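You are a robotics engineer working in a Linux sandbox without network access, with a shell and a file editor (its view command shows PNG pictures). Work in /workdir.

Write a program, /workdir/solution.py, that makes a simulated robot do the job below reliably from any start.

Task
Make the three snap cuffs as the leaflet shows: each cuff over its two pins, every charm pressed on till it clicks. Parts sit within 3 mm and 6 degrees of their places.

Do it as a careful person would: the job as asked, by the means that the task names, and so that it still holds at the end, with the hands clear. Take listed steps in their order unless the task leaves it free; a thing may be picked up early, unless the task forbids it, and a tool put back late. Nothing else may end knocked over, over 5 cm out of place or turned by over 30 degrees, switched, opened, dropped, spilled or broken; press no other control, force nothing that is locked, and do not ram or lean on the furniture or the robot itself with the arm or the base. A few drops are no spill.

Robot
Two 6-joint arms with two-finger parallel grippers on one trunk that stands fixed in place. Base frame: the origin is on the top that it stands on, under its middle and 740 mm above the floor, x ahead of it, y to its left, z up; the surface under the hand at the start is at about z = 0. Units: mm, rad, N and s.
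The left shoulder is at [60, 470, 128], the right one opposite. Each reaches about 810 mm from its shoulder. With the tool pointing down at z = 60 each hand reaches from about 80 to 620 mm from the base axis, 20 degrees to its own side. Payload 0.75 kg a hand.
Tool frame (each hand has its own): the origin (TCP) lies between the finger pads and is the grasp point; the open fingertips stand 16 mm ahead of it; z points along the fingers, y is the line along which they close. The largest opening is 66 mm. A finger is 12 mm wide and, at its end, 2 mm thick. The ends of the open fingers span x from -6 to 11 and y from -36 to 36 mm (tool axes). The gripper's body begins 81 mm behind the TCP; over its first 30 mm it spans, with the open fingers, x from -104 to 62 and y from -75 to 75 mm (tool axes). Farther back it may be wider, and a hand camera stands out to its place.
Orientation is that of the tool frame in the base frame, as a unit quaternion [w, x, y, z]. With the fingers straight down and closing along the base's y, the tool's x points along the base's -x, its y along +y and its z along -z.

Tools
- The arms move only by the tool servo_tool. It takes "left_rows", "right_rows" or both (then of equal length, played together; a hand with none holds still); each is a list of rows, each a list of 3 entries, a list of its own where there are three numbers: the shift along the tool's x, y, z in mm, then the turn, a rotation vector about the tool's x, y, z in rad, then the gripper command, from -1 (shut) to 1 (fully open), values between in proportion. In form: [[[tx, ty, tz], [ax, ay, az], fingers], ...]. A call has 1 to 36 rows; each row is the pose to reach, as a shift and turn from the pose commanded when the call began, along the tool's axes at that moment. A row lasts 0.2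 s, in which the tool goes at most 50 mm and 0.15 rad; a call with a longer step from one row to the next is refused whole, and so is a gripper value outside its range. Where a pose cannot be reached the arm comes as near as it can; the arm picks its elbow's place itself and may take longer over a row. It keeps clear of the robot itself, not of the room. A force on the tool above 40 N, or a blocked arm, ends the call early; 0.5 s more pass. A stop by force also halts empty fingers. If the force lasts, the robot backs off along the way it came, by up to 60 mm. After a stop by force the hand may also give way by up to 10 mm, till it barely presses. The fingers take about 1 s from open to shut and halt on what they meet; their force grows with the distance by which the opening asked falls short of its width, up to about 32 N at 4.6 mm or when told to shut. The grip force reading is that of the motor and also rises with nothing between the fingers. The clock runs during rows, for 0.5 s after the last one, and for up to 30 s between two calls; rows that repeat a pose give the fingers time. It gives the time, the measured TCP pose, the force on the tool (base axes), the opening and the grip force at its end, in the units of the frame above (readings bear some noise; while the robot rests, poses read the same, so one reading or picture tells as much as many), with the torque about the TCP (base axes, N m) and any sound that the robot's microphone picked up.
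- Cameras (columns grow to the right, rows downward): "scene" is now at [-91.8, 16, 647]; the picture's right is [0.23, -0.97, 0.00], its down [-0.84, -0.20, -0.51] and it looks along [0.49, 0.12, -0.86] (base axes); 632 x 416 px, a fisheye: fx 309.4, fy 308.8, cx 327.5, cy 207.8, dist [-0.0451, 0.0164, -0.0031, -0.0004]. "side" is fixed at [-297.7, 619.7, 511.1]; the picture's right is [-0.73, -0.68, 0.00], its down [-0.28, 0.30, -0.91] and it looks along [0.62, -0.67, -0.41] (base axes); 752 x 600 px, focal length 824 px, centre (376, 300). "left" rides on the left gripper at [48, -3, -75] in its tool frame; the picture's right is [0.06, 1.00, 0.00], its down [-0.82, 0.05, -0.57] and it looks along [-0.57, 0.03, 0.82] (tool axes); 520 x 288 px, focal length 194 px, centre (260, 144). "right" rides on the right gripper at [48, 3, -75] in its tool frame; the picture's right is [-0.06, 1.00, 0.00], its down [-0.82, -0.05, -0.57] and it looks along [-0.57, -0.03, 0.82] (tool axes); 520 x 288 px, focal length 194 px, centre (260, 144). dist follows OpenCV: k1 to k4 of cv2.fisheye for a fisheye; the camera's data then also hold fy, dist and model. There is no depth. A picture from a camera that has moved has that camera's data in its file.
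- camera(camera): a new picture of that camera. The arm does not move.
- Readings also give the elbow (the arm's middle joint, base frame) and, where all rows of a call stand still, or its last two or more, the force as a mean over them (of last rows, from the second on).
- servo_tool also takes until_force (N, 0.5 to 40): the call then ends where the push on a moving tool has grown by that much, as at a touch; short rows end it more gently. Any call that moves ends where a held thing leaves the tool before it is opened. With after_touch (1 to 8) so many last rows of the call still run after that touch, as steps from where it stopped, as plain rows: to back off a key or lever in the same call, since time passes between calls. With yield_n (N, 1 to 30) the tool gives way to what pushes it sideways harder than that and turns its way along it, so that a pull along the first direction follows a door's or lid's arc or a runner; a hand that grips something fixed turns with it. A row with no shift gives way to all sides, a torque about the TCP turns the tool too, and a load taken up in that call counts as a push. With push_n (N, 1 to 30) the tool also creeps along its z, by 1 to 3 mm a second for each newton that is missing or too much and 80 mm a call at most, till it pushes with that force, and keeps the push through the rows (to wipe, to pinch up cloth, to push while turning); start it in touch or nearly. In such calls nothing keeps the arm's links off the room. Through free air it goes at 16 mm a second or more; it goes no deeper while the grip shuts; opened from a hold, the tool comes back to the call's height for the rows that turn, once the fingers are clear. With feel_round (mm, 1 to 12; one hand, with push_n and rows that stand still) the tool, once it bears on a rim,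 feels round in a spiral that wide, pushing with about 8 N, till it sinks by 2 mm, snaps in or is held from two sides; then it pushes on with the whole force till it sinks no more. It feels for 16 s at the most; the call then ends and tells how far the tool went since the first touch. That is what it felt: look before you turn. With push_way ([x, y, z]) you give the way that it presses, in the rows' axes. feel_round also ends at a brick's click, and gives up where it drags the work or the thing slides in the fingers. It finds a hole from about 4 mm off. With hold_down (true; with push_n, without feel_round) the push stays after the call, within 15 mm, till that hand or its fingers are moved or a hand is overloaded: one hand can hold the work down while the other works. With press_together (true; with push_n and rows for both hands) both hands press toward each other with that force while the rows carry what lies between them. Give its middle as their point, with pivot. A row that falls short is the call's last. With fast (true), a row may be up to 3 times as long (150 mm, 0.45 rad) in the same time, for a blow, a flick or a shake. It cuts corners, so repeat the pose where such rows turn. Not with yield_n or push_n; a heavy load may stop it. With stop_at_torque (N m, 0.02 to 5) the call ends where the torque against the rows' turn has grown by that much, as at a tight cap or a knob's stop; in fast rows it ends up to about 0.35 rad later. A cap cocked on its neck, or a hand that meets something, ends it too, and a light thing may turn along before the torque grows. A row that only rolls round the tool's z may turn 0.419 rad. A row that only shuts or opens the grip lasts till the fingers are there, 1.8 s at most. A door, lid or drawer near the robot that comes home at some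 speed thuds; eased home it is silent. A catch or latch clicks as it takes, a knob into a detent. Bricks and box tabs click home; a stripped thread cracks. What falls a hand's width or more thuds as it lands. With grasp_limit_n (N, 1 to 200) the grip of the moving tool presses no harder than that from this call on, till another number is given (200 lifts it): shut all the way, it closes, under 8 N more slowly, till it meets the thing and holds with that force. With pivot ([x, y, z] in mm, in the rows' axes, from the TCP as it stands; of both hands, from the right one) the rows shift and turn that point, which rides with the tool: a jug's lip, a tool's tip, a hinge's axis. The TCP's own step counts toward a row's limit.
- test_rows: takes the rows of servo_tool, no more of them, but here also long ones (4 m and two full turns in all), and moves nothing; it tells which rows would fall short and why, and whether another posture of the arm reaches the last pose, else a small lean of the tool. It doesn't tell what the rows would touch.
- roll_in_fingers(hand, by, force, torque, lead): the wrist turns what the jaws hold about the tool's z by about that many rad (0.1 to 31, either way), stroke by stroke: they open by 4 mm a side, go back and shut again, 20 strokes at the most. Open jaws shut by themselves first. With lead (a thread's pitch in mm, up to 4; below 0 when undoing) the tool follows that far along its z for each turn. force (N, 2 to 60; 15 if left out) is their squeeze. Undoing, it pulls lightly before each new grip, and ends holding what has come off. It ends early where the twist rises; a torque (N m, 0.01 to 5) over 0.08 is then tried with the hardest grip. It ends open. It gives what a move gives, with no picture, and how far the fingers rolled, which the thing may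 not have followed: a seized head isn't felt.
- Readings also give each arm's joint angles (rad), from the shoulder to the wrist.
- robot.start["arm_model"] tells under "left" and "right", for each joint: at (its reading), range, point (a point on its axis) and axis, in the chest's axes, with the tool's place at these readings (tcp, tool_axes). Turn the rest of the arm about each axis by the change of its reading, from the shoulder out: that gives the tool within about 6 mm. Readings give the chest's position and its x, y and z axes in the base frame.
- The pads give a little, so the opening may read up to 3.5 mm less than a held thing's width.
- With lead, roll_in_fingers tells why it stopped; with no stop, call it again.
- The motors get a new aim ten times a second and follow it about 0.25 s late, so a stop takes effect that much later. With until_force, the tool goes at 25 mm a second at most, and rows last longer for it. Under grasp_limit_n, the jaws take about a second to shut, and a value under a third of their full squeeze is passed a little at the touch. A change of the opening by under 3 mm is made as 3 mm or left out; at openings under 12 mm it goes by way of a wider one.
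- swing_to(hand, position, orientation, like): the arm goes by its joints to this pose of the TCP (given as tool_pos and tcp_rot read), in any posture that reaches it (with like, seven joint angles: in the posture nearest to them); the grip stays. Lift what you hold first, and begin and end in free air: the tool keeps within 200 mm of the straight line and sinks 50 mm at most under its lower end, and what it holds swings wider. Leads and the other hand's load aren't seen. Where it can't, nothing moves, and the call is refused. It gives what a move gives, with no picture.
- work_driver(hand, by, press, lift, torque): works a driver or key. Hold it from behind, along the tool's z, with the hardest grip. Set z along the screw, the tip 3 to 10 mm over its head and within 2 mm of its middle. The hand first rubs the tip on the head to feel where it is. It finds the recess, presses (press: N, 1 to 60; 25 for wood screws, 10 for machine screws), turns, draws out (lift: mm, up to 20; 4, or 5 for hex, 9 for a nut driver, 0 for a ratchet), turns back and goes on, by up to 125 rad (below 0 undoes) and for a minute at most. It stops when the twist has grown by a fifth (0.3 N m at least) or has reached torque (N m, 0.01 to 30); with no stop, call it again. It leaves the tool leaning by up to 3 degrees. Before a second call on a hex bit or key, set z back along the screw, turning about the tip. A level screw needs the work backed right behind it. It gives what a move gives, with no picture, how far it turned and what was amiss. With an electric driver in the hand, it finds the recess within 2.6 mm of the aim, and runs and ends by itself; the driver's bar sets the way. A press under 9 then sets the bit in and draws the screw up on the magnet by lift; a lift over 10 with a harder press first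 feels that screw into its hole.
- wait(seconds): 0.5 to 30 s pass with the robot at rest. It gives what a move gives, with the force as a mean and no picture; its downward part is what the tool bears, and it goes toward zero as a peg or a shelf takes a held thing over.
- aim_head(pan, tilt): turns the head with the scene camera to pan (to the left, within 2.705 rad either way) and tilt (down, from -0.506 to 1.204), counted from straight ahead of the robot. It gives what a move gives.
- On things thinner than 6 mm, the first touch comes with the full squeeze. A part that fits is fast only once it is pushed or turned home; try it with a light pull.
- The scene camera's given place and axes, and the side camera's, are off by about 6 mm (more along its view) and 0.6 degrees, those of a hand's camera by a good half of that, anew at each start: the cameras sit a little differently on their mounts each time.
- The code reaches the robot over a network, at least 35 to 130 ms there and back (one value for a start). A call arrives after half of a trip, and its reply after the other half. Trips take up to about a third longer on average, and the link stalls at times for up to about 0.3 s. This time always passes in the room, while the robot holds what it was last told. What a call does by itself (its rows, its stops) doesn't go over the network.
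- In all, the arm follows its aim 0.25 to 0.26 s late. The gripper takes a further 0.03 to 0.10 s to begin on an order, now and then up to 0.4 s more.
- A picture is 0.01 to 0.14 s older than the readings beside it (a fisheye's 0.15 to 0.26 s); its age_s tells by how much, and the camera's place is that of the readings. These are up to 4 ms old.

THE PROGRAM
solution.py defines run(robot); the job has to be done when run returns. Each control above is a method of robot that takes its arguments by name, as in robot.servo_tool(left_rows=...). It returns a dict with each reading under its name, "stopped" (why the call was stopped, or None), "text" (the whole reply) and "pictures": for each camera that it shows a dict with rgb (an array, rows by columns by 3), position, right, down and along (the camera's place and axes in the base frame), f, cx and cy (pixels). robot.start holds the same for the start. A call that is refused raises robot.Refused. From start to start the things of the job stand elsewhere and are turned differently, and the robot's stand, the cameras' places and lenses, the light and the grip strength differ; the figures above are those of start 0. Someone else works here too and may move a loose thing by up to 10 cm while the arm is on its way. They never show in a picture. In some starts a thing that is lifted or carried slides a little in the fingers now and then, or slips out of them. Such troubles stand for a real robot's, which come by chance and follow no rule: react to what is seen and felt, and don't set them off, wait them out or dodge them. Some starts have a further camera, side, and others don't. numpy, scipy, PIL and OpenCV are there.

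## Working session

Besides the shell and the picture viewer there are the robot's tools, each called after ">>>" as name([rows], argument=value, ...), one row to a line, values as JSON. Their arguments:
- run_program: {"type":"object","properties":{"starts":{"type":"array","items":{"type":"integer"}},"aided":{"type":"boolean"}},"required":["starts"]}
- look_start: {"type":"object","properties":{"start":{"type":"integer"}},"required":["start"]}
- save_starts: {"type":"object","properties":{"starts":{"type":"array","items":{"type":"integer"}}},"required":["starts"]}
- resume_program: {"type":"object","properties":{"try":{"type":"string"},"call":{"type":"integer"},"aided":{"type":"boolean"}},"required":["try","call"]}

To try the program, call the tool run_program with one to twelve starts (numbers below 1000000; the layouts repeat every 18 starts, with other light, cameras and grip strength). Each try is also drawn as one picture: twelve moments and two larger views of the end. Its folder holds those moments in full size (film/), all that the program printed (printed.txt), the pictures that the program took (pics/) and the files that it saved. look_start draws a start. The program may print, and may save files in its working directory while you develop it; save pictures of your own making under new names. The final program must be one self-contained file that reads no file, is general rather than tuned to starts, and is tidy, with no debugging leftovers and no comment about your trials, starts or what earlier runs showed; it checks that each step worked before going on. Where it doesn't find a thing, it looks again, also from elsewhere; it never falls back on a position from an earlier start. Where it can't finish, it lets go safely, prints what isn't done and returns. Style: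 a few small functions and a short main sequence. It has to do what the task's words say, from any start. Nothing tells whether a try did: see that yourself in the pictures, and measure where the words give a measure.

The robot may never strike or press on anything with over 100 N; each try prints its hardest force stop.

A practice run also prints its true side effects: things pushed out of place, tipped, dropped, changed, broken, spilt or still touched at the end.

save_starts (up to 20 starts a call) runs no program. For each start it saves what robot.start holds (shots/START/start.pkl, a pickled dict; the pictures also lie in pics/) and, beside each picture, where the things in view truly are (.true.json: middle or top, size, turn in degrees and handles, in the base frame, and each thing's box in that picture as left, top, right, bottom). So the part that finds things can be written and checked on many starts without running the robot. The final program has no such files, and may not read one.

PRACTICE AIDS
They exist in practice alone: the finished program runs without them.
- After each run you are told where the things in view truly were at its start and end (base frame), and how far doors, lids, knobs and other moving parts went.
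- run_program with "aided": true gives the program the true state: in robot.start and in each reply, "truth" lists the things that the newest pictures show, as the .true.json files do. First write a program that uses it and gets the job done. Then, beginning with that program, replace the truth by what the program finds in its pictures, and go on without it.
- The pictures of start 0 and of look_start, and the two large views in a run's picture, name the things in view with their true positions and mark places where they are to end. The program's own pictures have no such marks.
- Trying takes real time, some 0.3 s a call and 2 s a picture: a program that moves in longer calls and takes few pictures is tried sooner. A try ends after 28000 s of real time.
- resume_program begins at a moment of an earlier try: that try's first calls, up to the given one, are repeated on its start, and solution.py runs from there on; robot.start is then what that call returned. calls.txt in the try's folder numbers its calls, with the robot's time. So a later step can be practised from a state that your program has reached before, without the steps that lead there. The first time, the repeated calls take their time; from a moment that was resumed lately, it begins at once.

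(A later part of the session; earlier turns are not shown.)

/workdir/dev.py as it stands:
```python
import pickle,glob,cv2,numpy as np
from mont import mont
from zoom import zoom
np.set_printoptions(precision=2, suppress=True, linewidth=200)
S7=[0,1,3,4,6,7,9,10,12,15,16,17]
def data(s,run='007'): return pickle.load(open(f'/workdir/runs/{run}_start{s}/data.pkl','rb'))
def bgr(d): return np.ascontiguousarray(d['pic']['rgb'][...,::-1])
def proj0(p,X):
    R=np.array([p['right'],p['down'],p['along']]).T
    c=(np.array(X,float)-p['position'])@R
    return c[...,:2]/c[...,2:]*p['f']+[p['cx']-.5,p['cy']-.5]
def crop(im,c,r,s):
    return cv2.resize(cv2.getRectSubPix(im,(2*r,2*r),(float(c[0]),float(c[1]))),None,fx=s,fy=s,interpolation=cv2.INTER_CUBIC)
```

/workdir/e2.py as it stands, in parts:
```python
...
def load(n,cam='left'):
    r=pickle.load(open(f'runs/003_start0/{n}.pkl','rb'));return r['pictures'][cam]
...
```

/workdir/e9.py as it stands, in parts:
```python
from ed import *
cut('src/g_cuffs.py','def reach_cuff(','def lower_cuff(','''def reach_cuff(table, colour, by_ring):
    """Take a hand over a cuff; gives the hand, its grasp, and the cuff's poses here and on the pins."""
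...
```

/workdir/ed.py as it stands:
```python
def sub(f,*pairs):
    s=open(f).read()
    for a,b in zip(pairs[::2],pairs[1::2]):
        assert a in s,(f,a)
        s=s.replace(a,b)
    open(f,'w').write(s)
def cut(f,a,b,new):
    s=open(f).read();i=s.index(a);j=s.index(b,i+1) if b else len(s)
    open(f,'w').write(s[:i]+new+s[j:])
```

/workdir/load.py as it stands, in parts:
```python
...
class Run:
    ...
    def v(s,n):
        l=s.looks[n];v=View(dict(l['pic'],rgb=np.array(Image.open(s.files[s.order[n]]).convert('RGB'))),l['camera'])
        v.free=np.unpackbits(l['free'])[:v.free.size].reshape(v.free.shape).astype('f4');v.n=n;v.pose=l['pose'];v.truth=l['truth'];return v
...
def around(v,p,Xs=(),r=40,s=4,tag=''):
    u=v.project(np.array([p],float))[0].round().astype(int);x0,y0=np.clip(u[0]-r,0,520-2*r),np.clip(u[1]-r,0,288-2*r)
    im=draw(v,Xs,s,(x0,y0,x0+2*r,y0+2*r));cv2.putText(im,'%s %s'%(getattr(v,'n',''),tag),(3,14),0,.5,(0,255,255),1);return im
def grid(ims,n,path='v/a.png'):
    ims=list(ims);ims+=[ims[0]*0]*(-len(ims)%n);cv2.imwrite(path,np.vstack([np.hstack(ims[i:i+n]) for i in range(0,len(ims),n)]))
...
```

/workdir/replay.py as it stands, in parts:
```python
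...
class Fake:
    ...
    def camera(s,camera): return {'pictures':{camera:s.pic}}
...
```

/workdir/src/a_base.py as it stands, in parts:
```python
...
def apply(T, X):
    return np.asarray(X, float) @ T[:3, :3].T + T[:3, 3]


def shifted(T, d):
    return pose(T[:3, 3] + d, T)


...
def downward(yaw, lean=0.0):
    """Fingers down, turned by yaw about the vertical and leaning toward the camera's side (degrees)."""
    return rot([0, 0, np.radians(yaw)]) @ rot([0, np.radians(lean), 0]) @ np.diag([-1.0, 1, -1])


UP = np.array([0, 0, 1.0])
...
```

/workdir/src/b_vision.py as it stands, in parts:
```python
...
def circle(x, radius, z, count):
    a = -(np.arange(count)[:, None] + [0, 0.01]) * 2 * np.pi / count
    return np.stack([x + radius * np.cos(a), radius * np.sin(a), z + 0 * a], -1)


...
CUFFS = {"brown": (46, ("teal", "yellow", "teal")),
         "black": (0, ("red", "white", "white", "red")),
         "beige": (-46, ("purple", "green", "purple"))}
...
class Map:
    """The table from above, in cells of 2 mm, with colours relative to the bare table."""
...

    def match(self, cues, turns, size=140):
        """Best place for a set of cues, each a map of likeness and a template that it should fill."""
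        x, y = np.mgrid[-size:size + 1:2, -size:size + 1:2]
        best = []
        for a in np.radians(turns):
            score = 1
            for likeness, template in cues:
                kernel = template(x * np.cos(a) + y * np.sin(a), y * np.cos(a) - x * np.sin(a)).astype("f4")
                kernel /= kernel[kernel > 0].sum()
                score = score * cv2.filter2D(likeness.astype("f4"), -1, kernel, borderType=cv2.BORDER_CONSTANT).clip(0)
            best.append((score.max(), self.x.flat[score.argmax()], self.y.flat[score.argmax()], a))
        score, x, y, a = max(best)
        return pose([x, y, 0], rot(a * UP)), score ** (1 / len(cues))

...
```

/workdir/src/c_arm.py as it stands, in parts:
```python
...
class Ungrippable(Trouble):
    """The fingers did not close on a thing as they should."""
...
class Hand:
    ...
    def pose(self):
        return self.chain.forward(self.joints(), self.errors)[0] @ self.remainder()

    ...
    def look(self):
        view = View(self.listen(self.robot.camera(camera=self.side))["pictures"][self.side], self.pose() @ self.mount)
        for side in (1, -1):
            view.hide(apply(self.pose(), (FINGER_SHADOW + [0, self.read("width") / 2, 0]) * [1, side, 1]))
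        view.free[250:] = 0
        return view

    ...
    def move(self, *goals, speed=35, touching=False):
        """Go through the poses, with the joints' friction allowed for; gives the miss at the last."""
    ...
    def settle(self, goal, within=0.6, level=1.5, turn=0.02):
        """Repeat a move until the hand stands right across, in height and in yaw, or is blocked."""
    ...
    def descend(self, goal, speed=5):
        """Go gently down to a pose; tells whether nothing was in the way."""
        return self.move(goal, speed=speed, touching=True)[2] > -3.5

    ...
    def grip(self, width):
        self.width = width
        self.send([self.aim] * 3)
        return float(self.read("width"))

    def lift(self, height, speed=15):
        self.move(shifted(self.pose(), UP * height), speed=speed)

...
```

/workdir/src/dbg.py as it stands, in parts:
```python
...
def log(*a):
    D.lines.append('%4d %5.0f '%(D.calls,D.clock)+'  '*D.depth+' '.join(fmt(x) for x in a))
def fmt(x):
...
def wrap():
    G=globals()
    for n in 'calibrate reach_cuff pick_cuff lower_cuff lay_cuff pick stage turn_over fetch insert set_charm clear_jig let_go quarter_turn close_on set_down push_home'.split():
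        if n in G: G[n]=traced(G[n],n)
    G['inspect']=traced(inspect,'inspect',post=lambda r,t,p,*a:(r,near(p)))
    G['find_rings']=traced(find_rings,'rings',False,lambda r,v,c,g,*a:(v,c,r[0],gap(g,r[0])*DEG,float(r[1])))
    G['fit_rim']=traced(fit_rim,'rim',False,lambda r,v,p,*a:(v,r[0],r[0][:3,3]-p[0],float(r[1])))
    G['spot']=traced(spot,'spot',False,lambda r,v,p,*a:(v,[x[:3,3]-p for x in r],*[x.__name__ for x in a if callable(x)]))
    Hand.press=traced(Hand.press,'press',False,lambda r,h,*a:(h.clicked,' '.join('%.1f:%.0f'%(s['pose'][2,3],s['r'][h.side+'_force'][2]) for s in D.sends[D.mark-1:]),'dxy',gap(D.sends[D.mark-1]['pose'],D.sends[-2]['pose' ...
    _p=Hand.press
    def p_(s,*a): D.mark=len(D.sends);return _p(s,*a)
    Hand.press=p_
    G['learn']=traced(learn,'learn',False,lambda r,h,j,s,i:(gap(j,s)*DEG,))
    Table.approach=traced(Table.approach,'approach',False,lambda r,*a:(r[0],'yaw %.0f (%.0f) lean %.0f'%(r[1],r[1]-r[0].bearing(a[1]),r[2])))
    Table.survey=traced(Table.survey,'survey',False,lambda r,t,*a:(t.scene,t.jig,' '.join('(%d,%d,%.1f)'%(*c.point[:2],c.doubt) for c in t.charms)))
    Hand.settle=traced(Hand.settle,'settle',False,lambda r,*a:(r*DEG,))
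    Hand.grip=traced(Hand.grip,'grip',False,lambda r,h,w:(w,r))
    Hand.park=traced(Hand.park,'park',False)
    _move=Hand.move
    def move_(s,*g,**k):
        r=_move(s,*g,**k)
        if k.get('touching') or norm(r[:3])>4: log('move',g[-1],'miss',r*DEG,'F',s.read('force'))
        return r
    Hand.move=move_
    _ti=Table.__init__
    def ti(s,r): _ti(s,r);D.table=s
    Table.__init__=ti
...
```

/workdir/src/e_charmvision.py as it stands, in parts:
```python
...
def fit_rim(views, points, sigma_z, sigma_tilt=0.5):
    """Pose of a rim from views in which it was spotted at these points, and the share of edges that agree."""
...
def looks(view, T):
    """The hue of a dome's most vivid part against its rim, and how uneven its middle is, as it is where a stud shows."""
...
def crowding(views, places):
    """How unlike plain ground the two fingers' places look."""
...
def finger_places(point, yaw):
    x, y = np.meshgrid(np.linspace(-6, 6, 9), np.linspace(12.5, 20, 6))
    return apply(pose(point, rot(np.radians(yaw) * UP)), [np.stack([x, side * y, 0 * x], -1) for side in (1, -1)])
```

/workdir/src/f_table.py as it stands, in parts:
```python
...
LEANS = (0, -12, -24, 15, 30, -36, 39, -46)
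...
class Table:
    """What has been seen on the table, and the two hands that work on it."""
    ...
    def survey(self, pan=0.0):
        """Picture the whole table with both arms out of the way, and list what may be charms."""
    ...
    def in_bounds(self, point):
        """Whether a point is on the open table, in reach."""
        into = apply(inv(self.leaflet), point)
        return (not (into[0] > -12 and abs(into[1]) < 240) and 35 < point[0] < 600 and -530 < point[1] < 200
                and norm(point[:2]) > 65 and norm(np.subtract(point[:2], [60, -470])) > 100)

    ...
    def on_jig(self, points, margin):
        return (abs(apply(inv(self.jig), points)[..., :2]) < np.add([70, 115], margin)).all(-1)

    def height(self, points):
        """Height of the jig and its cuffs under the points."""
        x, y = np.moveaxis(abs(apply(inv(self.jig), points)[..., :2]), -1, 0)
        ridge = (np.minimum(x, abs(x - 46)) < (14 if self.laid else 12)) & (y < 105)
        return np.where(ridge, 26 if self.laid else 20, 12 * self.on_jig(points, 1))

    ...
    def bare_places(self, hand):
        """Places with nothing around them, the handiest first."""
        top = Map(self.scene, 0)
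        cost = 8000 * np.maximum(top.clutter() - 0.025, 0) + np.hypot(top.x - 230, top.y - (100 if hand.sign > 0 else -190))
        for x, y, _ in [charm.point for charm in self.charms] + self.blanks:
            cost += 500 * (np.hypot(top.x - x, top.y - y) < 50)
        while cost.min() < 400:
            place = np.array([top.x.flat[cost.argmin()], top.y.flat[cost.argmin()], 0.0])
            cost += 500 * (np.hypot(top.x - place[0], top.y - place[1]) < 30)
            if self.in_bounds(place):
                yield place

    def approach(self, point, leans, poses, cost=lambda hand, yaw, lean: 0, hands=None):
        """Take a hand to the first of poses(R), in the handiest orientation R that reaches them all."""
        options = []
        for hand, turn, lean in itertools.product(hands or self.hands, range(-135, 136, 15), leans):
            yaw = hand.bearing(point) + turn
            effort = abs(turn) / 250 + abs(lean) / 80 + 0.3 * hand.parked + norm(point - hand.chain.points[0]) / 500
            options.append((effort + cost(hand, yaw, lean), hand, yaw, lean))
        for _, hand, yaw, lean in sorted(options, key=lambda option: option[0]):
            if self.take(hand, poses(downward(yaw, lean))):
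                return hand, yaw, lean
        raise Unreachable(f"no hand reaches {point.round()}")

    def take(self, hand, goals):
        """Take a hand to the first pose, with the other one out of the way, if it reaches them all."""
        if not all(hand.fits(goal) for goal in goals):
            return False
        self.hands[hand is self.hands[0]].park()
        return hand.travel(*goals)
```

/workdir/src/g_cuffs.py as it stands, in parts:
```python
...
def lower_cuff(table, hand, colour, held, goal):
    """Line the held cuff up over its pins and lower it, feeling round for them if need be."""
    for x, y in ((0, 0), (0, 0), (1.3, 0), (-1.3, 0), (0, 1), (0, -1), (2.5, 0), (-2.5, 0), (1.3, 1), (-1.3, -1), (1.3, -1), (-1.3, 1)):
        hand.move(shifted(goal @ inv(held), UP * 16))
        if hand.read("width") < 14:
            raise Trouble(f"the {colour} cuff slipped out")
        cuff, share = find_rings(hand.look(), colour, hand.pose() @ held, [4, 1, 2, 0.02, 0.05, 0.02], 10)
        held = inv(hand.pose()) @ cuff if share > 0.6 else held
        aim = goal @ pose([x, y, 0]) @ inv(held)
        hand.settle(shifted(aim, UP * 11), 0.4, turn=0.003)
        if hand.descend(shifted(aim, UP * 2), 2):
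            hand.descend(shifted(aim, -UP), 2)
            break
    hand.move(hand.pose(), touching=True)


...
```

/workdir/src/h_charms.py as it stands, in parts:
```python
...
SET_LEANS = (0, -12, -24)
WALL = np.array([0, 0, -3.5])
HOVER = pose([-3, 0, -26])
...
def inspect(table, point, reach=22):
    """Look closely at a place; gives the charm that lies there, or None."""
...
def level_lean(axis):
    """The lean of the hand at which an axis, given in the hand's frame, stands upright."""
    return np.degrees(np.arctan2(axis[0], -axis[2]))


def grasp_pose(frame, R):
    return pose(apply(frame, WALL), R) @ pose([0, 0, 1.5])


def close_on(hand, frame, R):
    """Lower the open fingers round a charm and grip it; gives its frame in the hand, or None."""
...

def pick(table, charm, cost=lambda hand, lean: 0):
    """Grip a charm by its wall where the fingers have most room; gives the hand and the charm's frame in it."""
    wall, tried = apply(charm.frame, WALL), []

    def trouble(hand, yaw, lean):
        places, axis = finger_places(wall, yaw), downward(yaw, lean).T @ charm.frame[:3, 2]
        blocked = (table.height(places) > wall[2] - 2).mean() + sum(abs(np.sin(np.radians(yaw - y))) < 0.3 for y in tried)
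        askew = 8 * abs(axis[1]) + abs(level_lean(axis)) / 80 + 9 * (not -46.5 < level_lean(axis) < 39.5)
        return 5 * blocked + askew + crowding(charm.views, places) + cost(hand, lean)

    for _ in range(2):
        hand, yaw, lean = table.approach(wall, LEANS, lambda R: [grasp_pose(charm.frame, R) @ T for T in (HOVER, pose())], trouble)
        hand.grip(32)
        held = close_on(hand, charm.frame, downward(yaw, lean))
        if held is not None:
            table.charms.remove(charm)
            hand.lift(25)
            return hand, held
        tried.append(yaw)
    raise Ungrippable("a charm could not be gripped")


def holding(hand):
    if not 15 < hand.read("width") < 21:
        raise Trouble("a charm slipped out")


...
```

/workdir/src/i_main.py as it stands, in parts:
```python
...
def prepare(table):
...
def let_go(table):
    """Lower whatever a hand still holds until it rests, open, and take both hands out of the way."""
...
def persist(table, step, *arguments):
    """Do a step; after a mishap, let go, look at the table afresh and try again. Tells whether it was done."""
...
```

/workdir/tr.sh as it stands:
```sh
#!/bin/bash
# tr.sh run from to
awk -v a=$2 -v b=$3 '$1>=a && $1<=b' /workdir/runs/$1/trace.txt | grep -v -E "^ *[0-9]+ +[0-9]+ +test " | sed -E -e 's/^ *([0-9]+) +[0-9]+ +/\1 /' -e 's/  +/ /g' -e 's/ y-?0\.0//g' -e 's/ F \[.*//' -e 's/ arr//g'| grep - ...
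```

View /workdir/v/a.png

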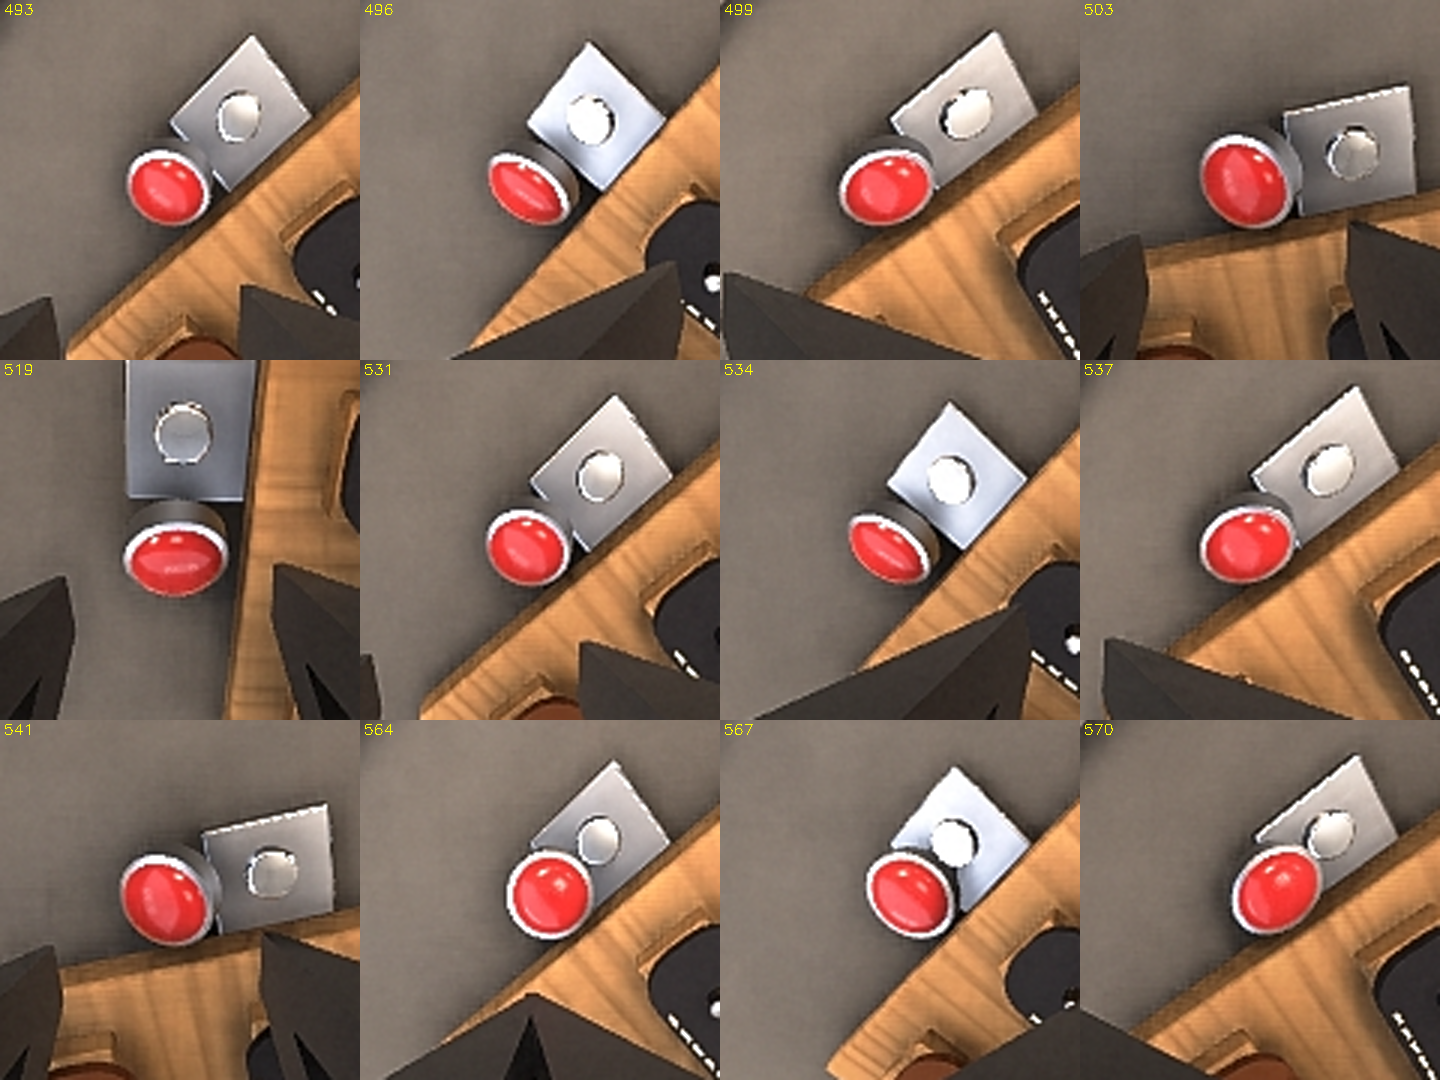

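```bash
cd /workdir; grep -m2 "survey ->" runs/030_start61/trace.txt | cut -c1-400; grep -n "34[0-9],-13" runs/030_start61/trace.txt | cut -c1-30 | head -3; cat src/x9.py; cat src/x7.py; cat > t.py <<'E'
from ed import *
sub('src/g_cuffs.py',"if hand.descend(shifted(aim, UP * 2), 2):","if hand.descend(shifted(aim, UP * 0.5), 2):")
sub('src/f_table.py',"""    def approach(self""",'''    def way_out(self, point):
        """The direction from a point in which the table is barest."""
        top, ways = Map(self.scene, 0), circle(0, 1, 0, 24)[:, 0]
        clutter = top.clutter()
        return min(ways, key=lambda way: clutter[top.distance(point + 55 * way) < 15].mean() + (not self.in_bounds(point + 55 * way)))

    def approach(self''',
"np.hypot(top.x - 230, top.y - (100 if hand.sign > 0 else -190))","top.distance([230, 100 if hand.sign > 0 else -190])",
"""        for x, y, _ in [charm.point for charm in self.charms] + self.blanks:
            cost += 500 * (np.hypot(top.x - x, top.y - y) < 50)""","""        for point in [charm.point for charm in self.charms] + self.blanks:
            cost += 500 * (top.distance(point) < 50)""",
"(np.hypot(top.x - place[0], top.y - place[1]) < 30)","(top.distance(place) < 30)")
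sub('src/b_vision.py',"""    def match(self""",'''    def distance(self, point):
        return np.hypot(self.x - point[0], self.y - point[1])

    def match(self''')
sub('src/h_charms.py',"""def holding(hand):""",'''def slide_out(table, charm):
    """Set the fingertips on a hemmed-in charm, either side of its dome, and slide it into the open; gives its place."""
    way = table.way_out(charm.point)
    hand, yaw, lean = table.approach(charm.point, SET_LEANS, lambda R: [pose(charm.point + d, R) for d in (26 * UP, 0, 30 * way)],
                                     lambda hand, yaw, lean: 3 * abs(downward(yaw)[:, 0] @ way) + abs(lean) / 15)
    hand.grip(32)
    top = pose(fit_rim([hand.look()], [charm.point], 0.3)[0][:3, 3], downward(yaw, lean))
    hand.grip(15)
    hand.settle(shifted(top, 7 * UP), 0.7)
    hand.move(shifted(top, -2 * UP), shifted(top, 30 * way - 2 * UP), speed=3, touching=True)
    hand.lift(25)
    hand.grip(32)
    return charm.point + 30 * way


def holding(hand):''')
sub('src/dbg.py',"set_down push_home'","set_down push_home slide_out'")
E
python t.py
cat > src/x10.py <<'E'


def trial(robot):
    table = Table(robot)
    prepare(table)
    table.survey()
    n = 0
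    for c in sorted(table.charms, key=lambda c: (not table.on_jig(c.point, 30), c.doubt)):
        if c.doubt > 0.2 or n >= 6:
            continue
        ch = inspect(table, c.point)
        if ch and ch.point[2] < 12:
            n += 1
            try:
                p = slide_out(table, ch)
                c2 = inspect(table, p, 30)
                print(fmt(ch), '->', p, fmt(c2))
            except Trouble as e:
                print(e)
E
./mk src/x10.py
```

```text
   7    11 survey -> v7 T(314.0 -4.0 0.0 y0.0 t0) (78,-128,0.0) (114,28,0.0) (192,-74,0.0) (312,120,0.4) (314,-130,0.4) (338,-366,0.0) (340,-134,0.0) (376,190,0.3) (400,190,0.2) (430,82,0.0) (444,-190,0.0) (452,-110,0.0) (474,16,0.0) (508,-302,0.0)
 528   770 survey -> v528 T(314.0 -4.0 0.0 y0.0 t0) (278,12,0.5) (280,-22,0.5) (290,12,0.4) (290,48,0.5) (292,-22,0.5) (312,120,0.4) (314,-130,0.4) (326,46,0.4) (340,-134,0.0) (430,82,0.0) (444,-190,0.0) (474,16,0.0)
2:   7    11 survey -> v7 T(31
373: 528   770 survey -> v528 
def trial(robot):
    G=globals();rng=np.random.default_rng(int(robot.start['left_tool_pos'][0]*10));real=G['pick_cuff'];dropped=[]
    def pick_cuff_(table,colour,by_ring):
        hand,held,goal=real(table,colour,by_ring)
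        if colour in dropped: return hand,held,goal
        dropped.append(colour);a=hand.pose();b=shifted(goal@inv(held),[-20,40,25])
        t=rng.uniform(.05,1);g=gap(a,b)*t;hand.move(pose(a[:3,3]+g[:3],rot(g[3:])@a[:3,:3]),speed=25)
        hand.grip(50);log('DROPPED',colour,t,hand.pose());hand.grip(0);raise Trouble('dropped on purpose')
    G['pick_cuff']=pick_cuff_
    table=Table(robot);persist(table,prepare)
    for colour in ('brown','beige','black'): print(colour,persist(table,place_cuff,colour))
    let_go(table)
def trial(robot):
    table=Table(robot);hand=table.hands[0];out=[];rng=np.random.default_rng(0)
    table.hands[1].park()
    hand.travel(pose([300,-250,100],downward(30)),height=0)
    while len(out)<500:
        p=rng.uniform([50,-300,5],[300,100,60]);lean=rng.choice(LEANS);yaw=hand.bearing(p)+rng.uniform(-135,135)
        g=pose(p,downward(yaw,lean));q=hand.chain.solve(g)
        if q is None or norm(p[:2]-[60,-470])<250 or not (abs(q-hand.chain.range.mean(1))<np.diff(hand.chain.range)[:,0]/2-0.08).all(): continue
        d=norm(apply(g,np.r_[BODY,[[0,0,0]]])[:,:2],axis=1).min()
        if not 20<d<200: continue
        aims=hand.path(hand.aim,hand.joints(),q,35)[::-3][::-1]
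        out.append((lean,g,q,len(aims),robot.r.test_rows(right_rows=hand.rows(aims))['text']))
    pickle.dump(out,open('map.pkl','wb'))
```

>>> run_program(starts=[61,45], aided=true)

```text
start 61: the program ran to its end; ended at 314 s after 199 calls; force stops 0; side effects: none; picture: runs/031_start61/film.png
truly, at the start (base frame, mm): brown leather cuff middle [297.0, 181.0, 20.0], turned -20.0 degrees; black leather cuff middle [325.0, 260.0, 20.0], turned -20.0 degrees; beige leather cuff middle [311.0, 220.0, 20.0], turned -20.0 degrees; teal snap charm middle [323.0, -370.0, 7.0], turned -2.0 degrees; yellow snap charm middle [490.0, -306.0, 7.0], turned 83.0 degrees; teal snap charm middle [103.0, 24.0, 7.0], turned 53.0 degrees; red snap charm middle [325.0, -138.0, 7.0], turned 134.0 degrees; white snap charm middle [437.0, -116.0, 7.0], turned -18.0 degrees; white snap charm middle [179.0, -78.0, 7.0], turned -70.0 degrees; red snap charm middle [67.0, -132.0, 7.0], turned 48.0 degrees; purple snap charm middle [416.0, 76.0, 7.0], turned 118.0 degrees; green snap charm middle [429.0, -196.0, 7.0], turned -11.0 degrees; purple snap charm middle [460.0, 10.0, 7.0], turned -74.0 degrees; cuff rest middle [311.0, 220.0, 8.0], turned -110.0 degrees; charm board middle [328.0, -250.0, 7.0], turned -86.0 degrees; cuff leaflet middle [625.0, 11.0, 133.0], turned -80.0 degrees
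truly, at the end (base frame, mm): brown leather cuff middle [297.0, 181.0, 20.0], turned -20.0 degrees; black leather cuff middle [325.0, 260.0, 20.0], turned -20.0 degrees; beige leather cuff middle [311.0, 220.0, 20.0], turned -20.0 degrees; teal snap charm middle [296.0, -384.0, 7.0], turned -10.0 degrees; yellow snap charm middle [490.0, -306.0, 7.0], turned 83.0 degrees; teal snap charm middle [89.0, 51.0, 7.0], turned 55.0 degrees; red snap charm middle [328.0, -163.0, 7.0], turned 143.0 degrees; white snap charm middle [437.0, -116.0, 7.0], turned -18.0 degrees; white snap charm middle [164.0, -58.0, 7.0], turned -65.0 degrees; red snap charm middle [65.0, -104.0, 4.0], turned 54.0 degrees; purple snap charm middle [420.0, 81.0, 4.0], turned 117.0 degrees; green snap charm middle [429.0, -196.0, 7.0], turned -11.0 degrees; purple snap charm middle [460.0, 10.0, 7.0], turned -74.0 degrees; cuff rest middle [311.0, 220.0, 8.0], turned -110.0 degrees; cuff leaflet middle [625.0, 11.0, 133.0], turned -80.0 degrees; charm board middle [328.0, -250.0, 7.0], turned -86.0 degrees
Charm(red T(334.3 -130.7 9.5 y-0.6 t22) n3) -> [ 334.3 -160.7    9.5] Charm(red T(335.7 -157.2 9.5 y0.0 t0) n3)
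a thing slipped out of the right hand
Charm(teal T(110.9 32.1 9.5 y0.0 t0) n2) -> [103.1  61.    9.5] Charm(teal T(96.8 57.0 9.5 y0.5 t22) n2)
a thing slipped out of the right hand
a thing slipped out of the right hand
Charm(purple T(425.1 82.3 9.5 y0.0 t0) n2) -> [446.3 103.5   9.5] Charm(purple T(428.8 87.0 9.5 y0.0 t0) n2)
calls 199 tests 49 clock 314.3 cpu 19 snaps 0

start 45: the program ran to its end; ended at 332 s after 238 calls; force stops 0; side effects: none; picture: runs/031_start45/film.png
truly, at the start (base frame, mm): brown leather cuff middle [292.0, 197.0, 20.0], turned -5.0 degrees; black leather cuff middle [299.0, 280.0, 20.0], turned -5.0 degrees; beige leather cuff middle [296.0, 238.0, 20.0], turned -5.0 degrees; teal snap charm middle [425.0, -6.0, 7.0], turned -48.0 degrees; yellow snap charm middle [158.0, -124.0, 7.0], turned 122.0 degrees; teal snap charm middle [498.0, -161.0, 7.0], turned 83.0 degrees; red snap charm middle [288.0, -156.0, 7.0], turned 77.0 degrees; white snap charm middle [216.0, 66.0, 7.0], turned -157.0 degrees; white snap charm middle [401.0, -111.0, 7.0], turned -19.0 degrees; red snap charm middle [370.0, 14.0, 19.0], turned 138.0 degrees; purple snap charm middle [424.0, -261.0, 7.0], turned 38.0 degrees; green snap charm middle [160.0, -307.0, 7.0], turned 132.0 degrees; purple snap charm middle [173.0, -358.0, 7.0], turned 168.0 degrees; charm board middle [310.0, -245.0, 7.0], turned -90.0 degrees; cuff rest middle [296.0, 238.0, 8.0], turned -95.0 degrees; cuff leaflet middle [588.0, 112.0, 133.0], turned -80.0 degrees
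truly, at the end (base frame, mm): brown leather cuff middle [292.0, 197.0, 20.0], turned -5.0 degrees; black leather cuff middle [299.0, 280.0, 20.0], turned -5.0 degrees; beige leather cuff middle [296.0, 238.0, 20.0], turned -5.0 degrees; teal snap charm middle [431.0, -25.0, 7.0], turned -48.0 degrees; yellow snap charm middle [143.0, -104.0, 7.0], turned 132.0 degrees; teal snap charm middle [498.0, -161.0, 7.0], turned 83.0 degrees; red snap charm middle [288.0, -156.0, 7.0], turned 77.0 degrees; white snap charm middle [192.0, 83.0, 7.0], turned -153.0 degrees; white snap charm middle [412.0, -133.0, 7.0], turned -22.0 degrees; red snap charm middle [370.0, 14.0, 19.0], turned 138.0 degrees; purple snap charm middle [433.0, -286.0, 7.0], turned 34.0 degrees; green snap charm middle [185.0, -246.0, 7.0], turned 130.0 degrees; purple snap charm middle [150.0, -346.0, 7.0], turned 172.0 degrees; cuff leaflet middle [588.0, 112.0, 133.0], turned -80.0 degrees; charm board middle [310.0, -245.0, 7.0], turned -90.0 degrees; teal round bead middle [291.0, 464.0, 15.0], turned 90.0 degrees
Charm(white T(215.2 64.5 9.5 y0.0 t0) n3) -> [189.2  79.5   9.5] Charm(white T(189.8 81.9 9.5 y1.7 t23) n3)
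a thing slipped out of the right hand
a thing slipped out of the right hand
Charm(upside down T(394.9 -116.6 9.5 y0.0 t0) n3) -> [ 409.9 -142.6    9.5] Charm(upside down T(405.3 -138.5 9.5 y0.0 t0) n3)
Charm(purple T(413.3 -267.0 9.5 y0.0 t0) n3) -> [ 421.1 -296.     9.5] Charm(purple T(421.1 -292.8 9.5 y0.0 t0) n3)
Charm(teal T(421.6 -12.1 9.5 y0.0 t0) n3) -> [429.3 -41.1   9.5] Charm(teal T(426.6 -31.9 9.5 y-1.7 t26) n3)
calls 238 tests 57 clock 332.1 cpu 20 snaps 0
```

```bash
cd /workdir; ./tr.sh 031_start61 55 199 "spot|rim |park|approach|grip|settle" 170 | head -70; grep -A12 "slide_out  Charm(purple" runs/031_start61/trace.txt | grep move | cut -c1-150
```

```text
63 inspect -> Charm(red T(334.3 -130.7 9.5 y-0.6 t22) n3) TRUE red [325.0, -138.0, 7.0] t23
63 slide_out Charm(red T(334.3 -130.7 9.5 y-0.6 t22) n3)
72 move T(334.7 -160.8 7.5 y-173.9 t0) miss [-2.3 -4.2 -4.5 -1.1 0.4 -0.1]
74 slide_out -> [ 334.3 -160.7 9.5]
74 inspect [ 334.3 -160.7 9.5] 30
83 inspect -> Charm(red T(335.7 -157.2 9.5 t0) n3) TRUE red [328.0, -163.0, 7.0] t0
83 inspect [ 78. -128. 12.]
89 inspect -> Charm(red T(74.6 -123.9 9.5 t0) n2) TRUE red [67.0, -132.0, 7.0] t0
89 slide_out Charm(red T(74.6 -123.9 9.5 t0) n2)
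97 move T(82.0 -94.6 7.5 y-17.4 t24) miss [ 1.1 1.1 -0.8 0. -0.3 -0.2]
98 >> STOP stopped in row 3 (right hand): the held thing left the tool; the commanded pose is now the measured one
98 slide_out !! Trouble('a thing slipped out of the right hand')
98 inspect [114. 28. 12.]
105 inspect -> Charm(teal T(110.9 32.1 9.5 t0) n2) TRUE teal [103.0, 24.0, 7.0] t0
105 slide_out Charm(teal T(110.9 32.1 9.5 t0) n2)
107 move T(300.0 -470.0 260.0 y180.0 t0) miss [ 2.2 -0.3 6.4 -1.3 -0.7 0. ]
109 move T(110.9 32.1 35.5 y21.6 t24) miss [-6. -3.6 2.9 -0.7 0.9 -0.3]
118 move T(103.2 57.8 7.5 y21.6 t24) miss [-1.8 3.9 -1.1 0.6 -0. -0.6]
120 slide_out -> [103.1 61. 9.5]
120 inspect [103.1 61. 9.5] 30
126 inspect -> Charm(teal T(96.8 57.0 9.5 y0.5 t22) n2) TRUE teal [89.0, 51.0, 7.0] t24
126 inspect [192. -74. 12.]
128 move T(300.0 470.0 260.0 y180.0 t0) miss [ 3. -1.7 3.8 0.8 -0.8 -0.2]
130 move T(193.3 -70.2 57.0 y-108.4 t0) miss [-3. 3. 5.5 0.9 0.3 0.3]
137 inspect -> Charm(white T(187.9 -70.7 9.5 t0) n3) TRUE white [179.0, -78.0, 7.0] t0
137 slide_out Charm(white T(187.9 -70.7 9.5 t0) n3)
150 move T(171.9 -45.4 7.5 y27.2 t12) miss [-3.5 2. -2.9 -0.1 0.3 0.2]
151 >> STOP stopped in row 4 (right hand): the held thing left the tool; the commanded pose is now the measured one
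151 slide_out !! Trouble('a thing slipped out of the right hand')
151 inspect [ 338. -366. 12.]
165 inspect -> Charm(teal T(329.8 -363.9 9.5 t0) n3) TRUE teal [323.0, -370.0, 7.0] t0
165 slide_out Charm(teal T(329.8 -363.9 9.5 t0) n3)
173 move T(303.7 -379.3 7.5 y126.5 t0) miss [-3.9 -3.2 -2.3 -0.3 0.6 0.1]
174 >> STOP stopped in row 3 (right hand): the held thing left the tool; the commanded pose is now the measured one
174 slide_out !! Trouble('a thing slipped out of the right hand')
174 inspect [430. 82. 12.]
179 move T(432.8 79.1 57.0 y133.6 t0) miss [-4. -0.5 5.2 -0.4 -0. -0.1]
183 inspect -> Charm(purple T(425.1 82.3 9.5 t0) n2) TRUE purple [416.0, 76.0, 7.0] t0
183 slide_out Charm(purple T(425.1 82.3 9.5 t0) n2)
191 move T(445.9 103.6 7.5 y133.3 t0) miss [-0.4 -0.2 -8. 0.4 0.6 -0. ]
193 slide_out -> [446.3 103.5 9.5]
193 inspect [446.3 103.5 9.5] 30
199 inspect -> Charm(purple T(428.8 87.0 9.5 t0) n2) TRUE purple [420.0, 81.0, 4.0] t0
 191   306   move T(445.9 103.6 7.5 y133.3 t0) miss [-0.4 -0.2 -8.   0.4  0.6 -0. ] F [-8.4  9.3 -1.8]
```

```bash
cd /workdir; cat > t.py <<'E'
from load import *
R=Run('031_start61')
ns=[n for n in R.looks if 178<n<200];print(ns)
ims=[around(R.v(n),[428,86,9],r=50,s=3) for n in ns[:8]]
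grid(ims,5)
for n in ns: print(n,[(x['centre'],x['tilt'],x.get('size')) for x in R.looks[n]['truth'] if 'purple snap' in x['name']])
for s in R.d['sends']:
    if 184<s['n']<194 or 92<s['n']<99: print(s['n'],s['pose'][:3,3],s['aim'][:3,3],s['r'][s['side']+'_force'],s['r'][s['side']+'_width'],s['r'][s['side']+'_grip_force'])
E
python t.py
```

```text
[180, 183, 187, 196, 199]
180 [([416.0, 76.0, 7.0], 0, [19.0, 19.0, 13.0]), ([460.0, 10.0, 7.0], 0, [19.0, 19.0, 13.0])]
183 [([416.0, 76.0, 7.0], 0, [19.0, 19.0, 13.0]), ([460.0, 10.0, 7.0], 0, [19.0, 19.0, 13.0])]
187 [([416.0, 76.0, 7.0], 0, [19.0, 19.0, 13.0]), ([460.0, 10.0, 7.0], 0, [19.0, 19.0, 13.0])]
196 [([420.0, 81.0, 4.0], 0, [19.0, 19.0, 13.0]), ([460.0, 10.0, 7.0], 0, [19.0, 19.0, 13.0])]
199 [([420.0, 81.0, 4.0], 0, [19.0, 19.0, 13.0]), ([460.0, 10.0, 7.0], 0, [19.0, 19.0, 13.0])]
94 [  75.93 -123.12   36.63] [  67.03 -129.7    34.22] [1.2, 1.4, 0.8] 14.8 0.0
95 [  73.33 -124.45   14.55] [  65.57 -130.49   14.28] [0.6, -1.5, -1.6] 14.8 0.1
96 [  74.04 -123.17   16.05] [  66.37 -129.8    15.08] [0.6, 1.4, -1.2] 14.8 0.1
97 [ 80.9  -95.64   8.33] [  73.26 -100.4     6.66] [0.2, -3.8, 1.8] 15.9 4.8
98 [ 80.88 -96.79  28.6 ] [  72.63 -102.21   27.82] [0.6, 0.9, 0.7] 14.0 0.0
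185 [424.81  82.18  37.18] [416.39  71.72  44.31] [3.1, -3.4, 1.2] 32.0 0.1
186 [425.23  81.73  37.15] [416.51  71.59  45.3 ] [5.6, -6.0, 0.9] 32.0 0.0
188 [425.5   81.99  37.24] [416.51  71.59  45.3 ] [1.5, -1.4, -1.8] 15.1 0.0
189 [425.65  81.74  18.66] [416.13  71.4   25.76] [9.7, -9.7, 1.6] 15.1 0.1
190 [425.21  82.11  17.61] [416.66  71.51  25.6 ] [10.9, -11.3, 0.9] 15.1 0.1
191 [446.26 103.77  15.57] [437.74  92.91  15.63] [-8.4, 9.3, -1.8] 15.1 0.0
192 [446.5  103.8   41.29] [437.95  93.14  49.97] [0.1, 1.2, -2.3] 15.1 0.0
193 [446.8  103.5   41.28] [437.96  93.13  50.03] [8.8, -8.4, 1.4] 32.2 0.1
```

View /workdir/v/a.png

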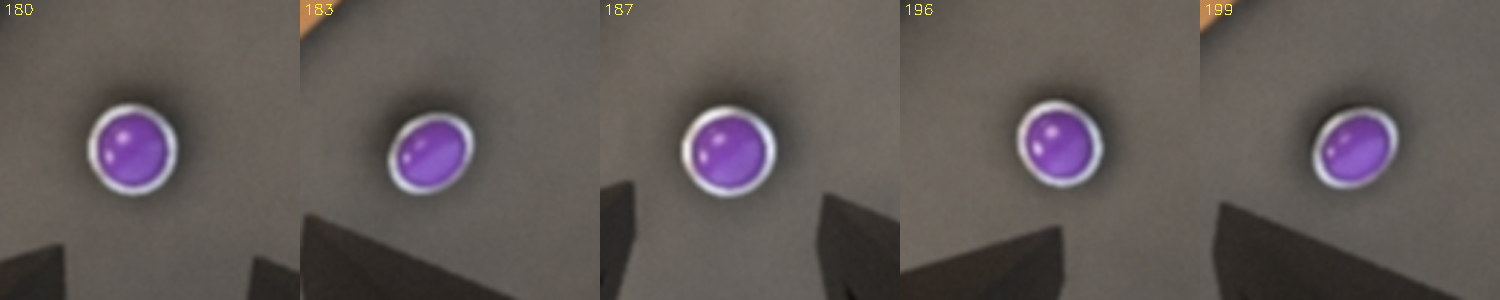

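```bash
cd /workdir; cat > t.py <<'E'
from ed import *
import pickle,numpy as np
cut('src/f_table.py',"    def way_out","    def approach","")
cut('src/h_charms.py',"def slide_out","def holding","")
cut('src/h_charms.py',"def pick(","def holding",'''def push_aside(table, charm, hand, R):
    """Lower the open fingers round a hemmed-in charm as far as they go, and push it along to the barer side."""
    goal, top = grasp_pose(charm.frame, R), Map(table.scene, 0)
    way = min((R[:, 1], -R[:, 1]), key=lambda way: top.clutter()[top.distance(charm.point + 55 * way) < 15].mean())
    if table.take(hand, [goal @ HOVER, goal, shifted(goal, 28 * way)]):
        hand.settle(goal @ pose([0, 0, -12]), 1)
        hand.descend(goal)
        hand.move(shifted(hand.pose(), 28 * way), speed=3, touching=True)
        hand.lift(25)


def pick(table, charm, cost=lambda hand, lean: 0):
    """Grip a charm by its wall where the fingers have most room; gives the hand and the charm's frame in it."""
    wall, tried = apply(charm.frame, WALL), []

    def trouble(hand, yaw, lean):
        places, R = finger_places(wall, yaw), downward(yaw, lean)
        axis = R.T @ charm.frame[:3, 2]
        blocked = (table.height(places) > wall[2] - 2).mean() + sum(abs(R[:, 1] @ other[:, 1]) > 0.95 for _, other in tried)
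        askew = 8 * abs(axis[1]) + abs(level_lean(axis)) / 80 + 9 * (not -46.5 < level_lean(axis) < 39.5)
        return 5 * blocked + askew + crowding(charm.views, places) + cost(hand, lean)

    for _ in range(2):
        hand, yaw, lean = table.approach(wall, LEANS, lambda R: [grasp_pose(charm.frame, R) @ T for T in (HOVER, pose())], trouble)
        hand.grip(32)
        held = close_on(hand, charm.frame, downward(yaw, lean))
        if held is not None:
            table.charms.remove(charm)
            hand.lift(25)
            return hand, held
        tried.append((hand, downward(yaw, lean)))
    if charm.point[2] < 12.5:
        push_aside(table, charm, *tried[0])
    raise Ungrippable("a charm could not be gripped")


''')
sub('src/dbg.py',"slide_out","push_aside")
d=pickle.load(open('runs/030_start61/log.pkl','rb'))
open('src/x10.py','w').write('''

def trial(robot):
    from numpy import array
    table = Table(robot)
    table.jig, table.leaflet = %r, %r
    H = %r
    for h in table.hands:
        h.errors, h.mount = H[h.side]; h.sightings = [0] * 4
    table.laid = list(CUFFS)
    table.survey()
    print(persist(table, set_charm, "black", 3))
    let_go(table)
''' % tuple(repr_ for repr_ in (d['jig'].tolist(),d['leaflet'].tolist(),{k:(v[0].tolist(),v[1].tolist()) for k,v in d['hands'].items()})))
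sub('src/x10.py',"    for h in table.hands:","    table.jig, table.leaflet = array(table.jig), array(table.leaflet)\n    for h in table.hands:","H[h.side]","map(array, H[h.side])")
E
python t.py; ./mk src/x10.py; grep -n -E "^ *(52[5-8]|55[8-9]|56[01])\b" runs/030_start61/calls.txt | cut -c1-160
```

```text
525:525 767.5 s servo_tool
526:526 768.6 s aim_head
527:527 769.7 s wait
528:528 769.8 s camera
558:558 813.4 s servo_tool
559:559 814.6 s aim_head
560:560 815.7 s wait
561:561 815.8 s camera
```

>>> resume_program(try="030_start61", call=558, aided=true)

```text
start 61: the program crashed; ended at 813 s after 0 calls; force stops 0; side effects: none; picture: runs/032_start61/film.png
truly, at the start (base frame, mm): brown leather cuff middle [297.0, 181.0, 20.0], turned -20.0 degrees; black leather cuff middle [325.0, 260.0, 20.0], turned -20.0 degrees; beige leather cuff middle [311.0, 220.0, 20.0], turned -20.0 degrees; teal snap charm middle [323.0, -370.0, 7.0], turned -2.0 degrees; yellow snap charm middle [490.0, -306.0, 7.0], turned 83.0 degrees; teal snap charm middle [103.0, 24.0, 7.0], turned 53.0 degrees; red snap charm middle [325.0, -138.0, 7.0], turned 134.0 degrees; white snap charm middle [437.0, -116.0, 7.0], turned -18.0 degrees; white snap charm middle [179.0, -78.0, 7.0], turned -70.0 degrees; red snap charm middle [67.0, -132.0, 7.0], turned 48.0 degrees; purple snap charm middle [416.0, 76.0, 7.0], turned 118.0 degrees; green snap charm middle [429.0, -196.0, 7.0], turned -11.0 degrees; purple snap charm middle [460.0, 10.0, 7.0], turned -74.0 degrees; cuff rest middle [311.0, 220.0, 8.0], turned -110.0 degrees; charm board middle [328.0, -250.0, 7.0], turned -86.0 degrees; cuff leaflet middle [625.0, 11.0, 133.0], turned -80.0 degrees
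truly, at the end (base frame, mm): brown leather cuff middle [351.0, -9.0, 24.0], turned -90.0 degrees; black leather cuff middle [304.0, -11.0, 24.0], turned -90.0 degrees; beige leather cuff middle [260.0, -9.0, 24.0], turned -90.0 degrees; teal snap charm middle [351.0, 25.0, 31.0], turned 43.0 degrees; yellow snap charm middle [351.0, -9.0, 31.0], turned 122.0 degrees; teal snap charm middle [351.0, -43.0, 31.0], turned 122.0 degrees; red snap charm middle [320.0, -136.0, 7.0], turned 129.0 degrees; white snap charm middle [304.0, 6.0, 31.0], turned 1.0 degrees; white snap charm middle [304.0, -28.0, 31.0], turned -76.0 degrees; red snap charm middle [304.0, -62.0, 31.0], turned -47.0 degrees; purple snap charm middle [416.0, 76.0, 7.0], turned 118.0 degrees; green snap charm middle [429.0, -196.0, 7.0], turned -11.0 degrees; purple snap charm middle [460.0, 10.0, 7.0], turned -74.0 degrees; teal round bead middle [291.0, 464.0, 15.0], turned 90.0 degrees; red letter bead middle [291.0, 502.0, 15.0], turned -90.0 degrees; blue letter bead middle [291.0, 426.0, 15.0], turned -90.0 degrees
t))
         ~~~~~~~~~~~~~~~~~~~~~~~~~~~~~~~~^^^^^^^^^^^^^^
  File "solution.py", line 1363, in trial
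    table = Table(robot)
  File "solution.py", line 1348, in ti
    def ti(s,r): _ti(s,r);D.table=s
                 ~~~^^^^^
  File "solution.py", line 731, in __init__
    self.hands = [Hand(robot, side, self) for side in ("right", "left")]
                  ~~~~^^^^^^^^^^^^^^^^^^^
  File "solution.py", line 357, in __init__
    self.mount = inv(self.aim) @ camera_pose(robot.start["pictures"][side])
                                             ~~~~~~~~~~~~~~~~~~~~~~~^^^^^^
KeyError: 'right'

Traceback (most recent call last):
  File "solution.py", line 1357, in run
    pickle.dump(dict(looks=D.looks,sends=D.sends,jig=t.jig,leaflet=t.leaflet,start={k:v for k,v in robot.start.items() if k!='pictures'},hands={h.side:(h.errors,h.mount) for h in t.hands}),open('log.pkl','wb'))
                                                     ^^^^^
AttributeError: 'NoneType' object has no attribute 'jig'
```

```bash
cd /workdir; python - <<'E'
from ed import *
sub('src/x10.py',"    table = Table(robot)\n","    robot.start['pictures'] = {s: robot.r.camera(camera=s)['pictures'][s] for s in ('left', 'right')}\n    table = Table(robot)\n")
E
./mk src/x10.py
```

```text
(no output)
```

>>> resume_program(try="030_start61", call=558, aided=true)

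```text
start 61: the program ran to its end; ended at 1015 s after 141 calls; force stops 0; side effects: none; picture: runs/033_start61/film.png
truly, at the start (base frame, mm): brown leather cuff middle [297.0, 181.0, 20.0], turned -20.0 degrees; black leather cuff middle [325.0, 260.0, 20.0], turned -20.0 degrees; beige leather cuff middle [311.0, 220.0, 20.0], turned -20.0 degrees; teal snap charm middle [323.0, -370.0, 7.0], turned -2.0 degrees; yellow snap charm middle [490.0, -306.0, 7.0], turned 83.0 degrees; teal snap charm middle [103.0, 24.0, 7.0], turned 53.0 degrees; red snap charm middle [325.0, -138.0, 7.0], turned 134.0 degrees; white snap charm middle [437.0, -116.0, 7.0], turned -18.0 degrees; white snap charm middle [179.0, -78.0, 7.0], turned -70.0 degrees; red snap charm middle [67.0, -132.0, 7.0], turned 48.0 degrees; purple snap charm middle [416.0, 76.0, 7.0], turned 118.0 degrees; green snap charm middle [429.0, -196.0, 7.0], turned -11.0 degrees; purple snap charm middle [460.0, 10.0, 7.0], turned -74.0 degrees; cuff rest middle [311.0, 220.0, 8.0], turned -110.0 degrees; charm board middle [328.0, -250.0, 7.0], turned -86.0 degrees; cuff leaflet middle [625.0, 11.0, 133.0], turned -80.0 degrees
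truly, at the end (base frame, mm): brown leather cuff middle [351.0, -9.0, 24.0], turned -90.0 degrees; black leather cuff middle [304.0, -11.0, 24.0], turned -90.0 degrees; beige leather cuff middle [260.0, -9.0, 24.0], turned -90.0 degrees; red snap charm middle [304.0, 40.0, 31.0], turned 139.0 degrees; white snap charm middle [304.0, 6.0, 31.0], turned 1.0 degrees; white snap charm middle [304.0, -28.0, 31.0], turned -76.0 degrees; red snap charm middle [304.0, -62.0, 31.0], turned -47.0 degrees; purple snap charm middle [416.0, 76.0, 7.0], turned 118.0 degrees; green snap charm middle [429.0, -196.0, 7.0], turned -11.0 degrees; purple snap charm middle [460.0, 10.0, 7.0], turned -74.0 degrees; teal round bead middle [291.0, 464.0, 15.0], turned 90.0 degrees; white round bead middle [329.0, 464.0, 15.0], turned 90.0 degrees; blue letter bead middle [291.0, 426.0, 15.0], turned -90.0 degrees; red letter bead middle [291.0, 502.0, 15.0], turned -90.0 degrees; purple letter bead middle [253.0, 464.0, 15.0], turned -90.0 degrees; black round bead middle [329.0, 502.0, 15.0], turned 90.0 degrees
Trouble: a charm could not be gripped
True
calls 139 tests 25 clock 1014.5 cpu 5 snaps 1
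```

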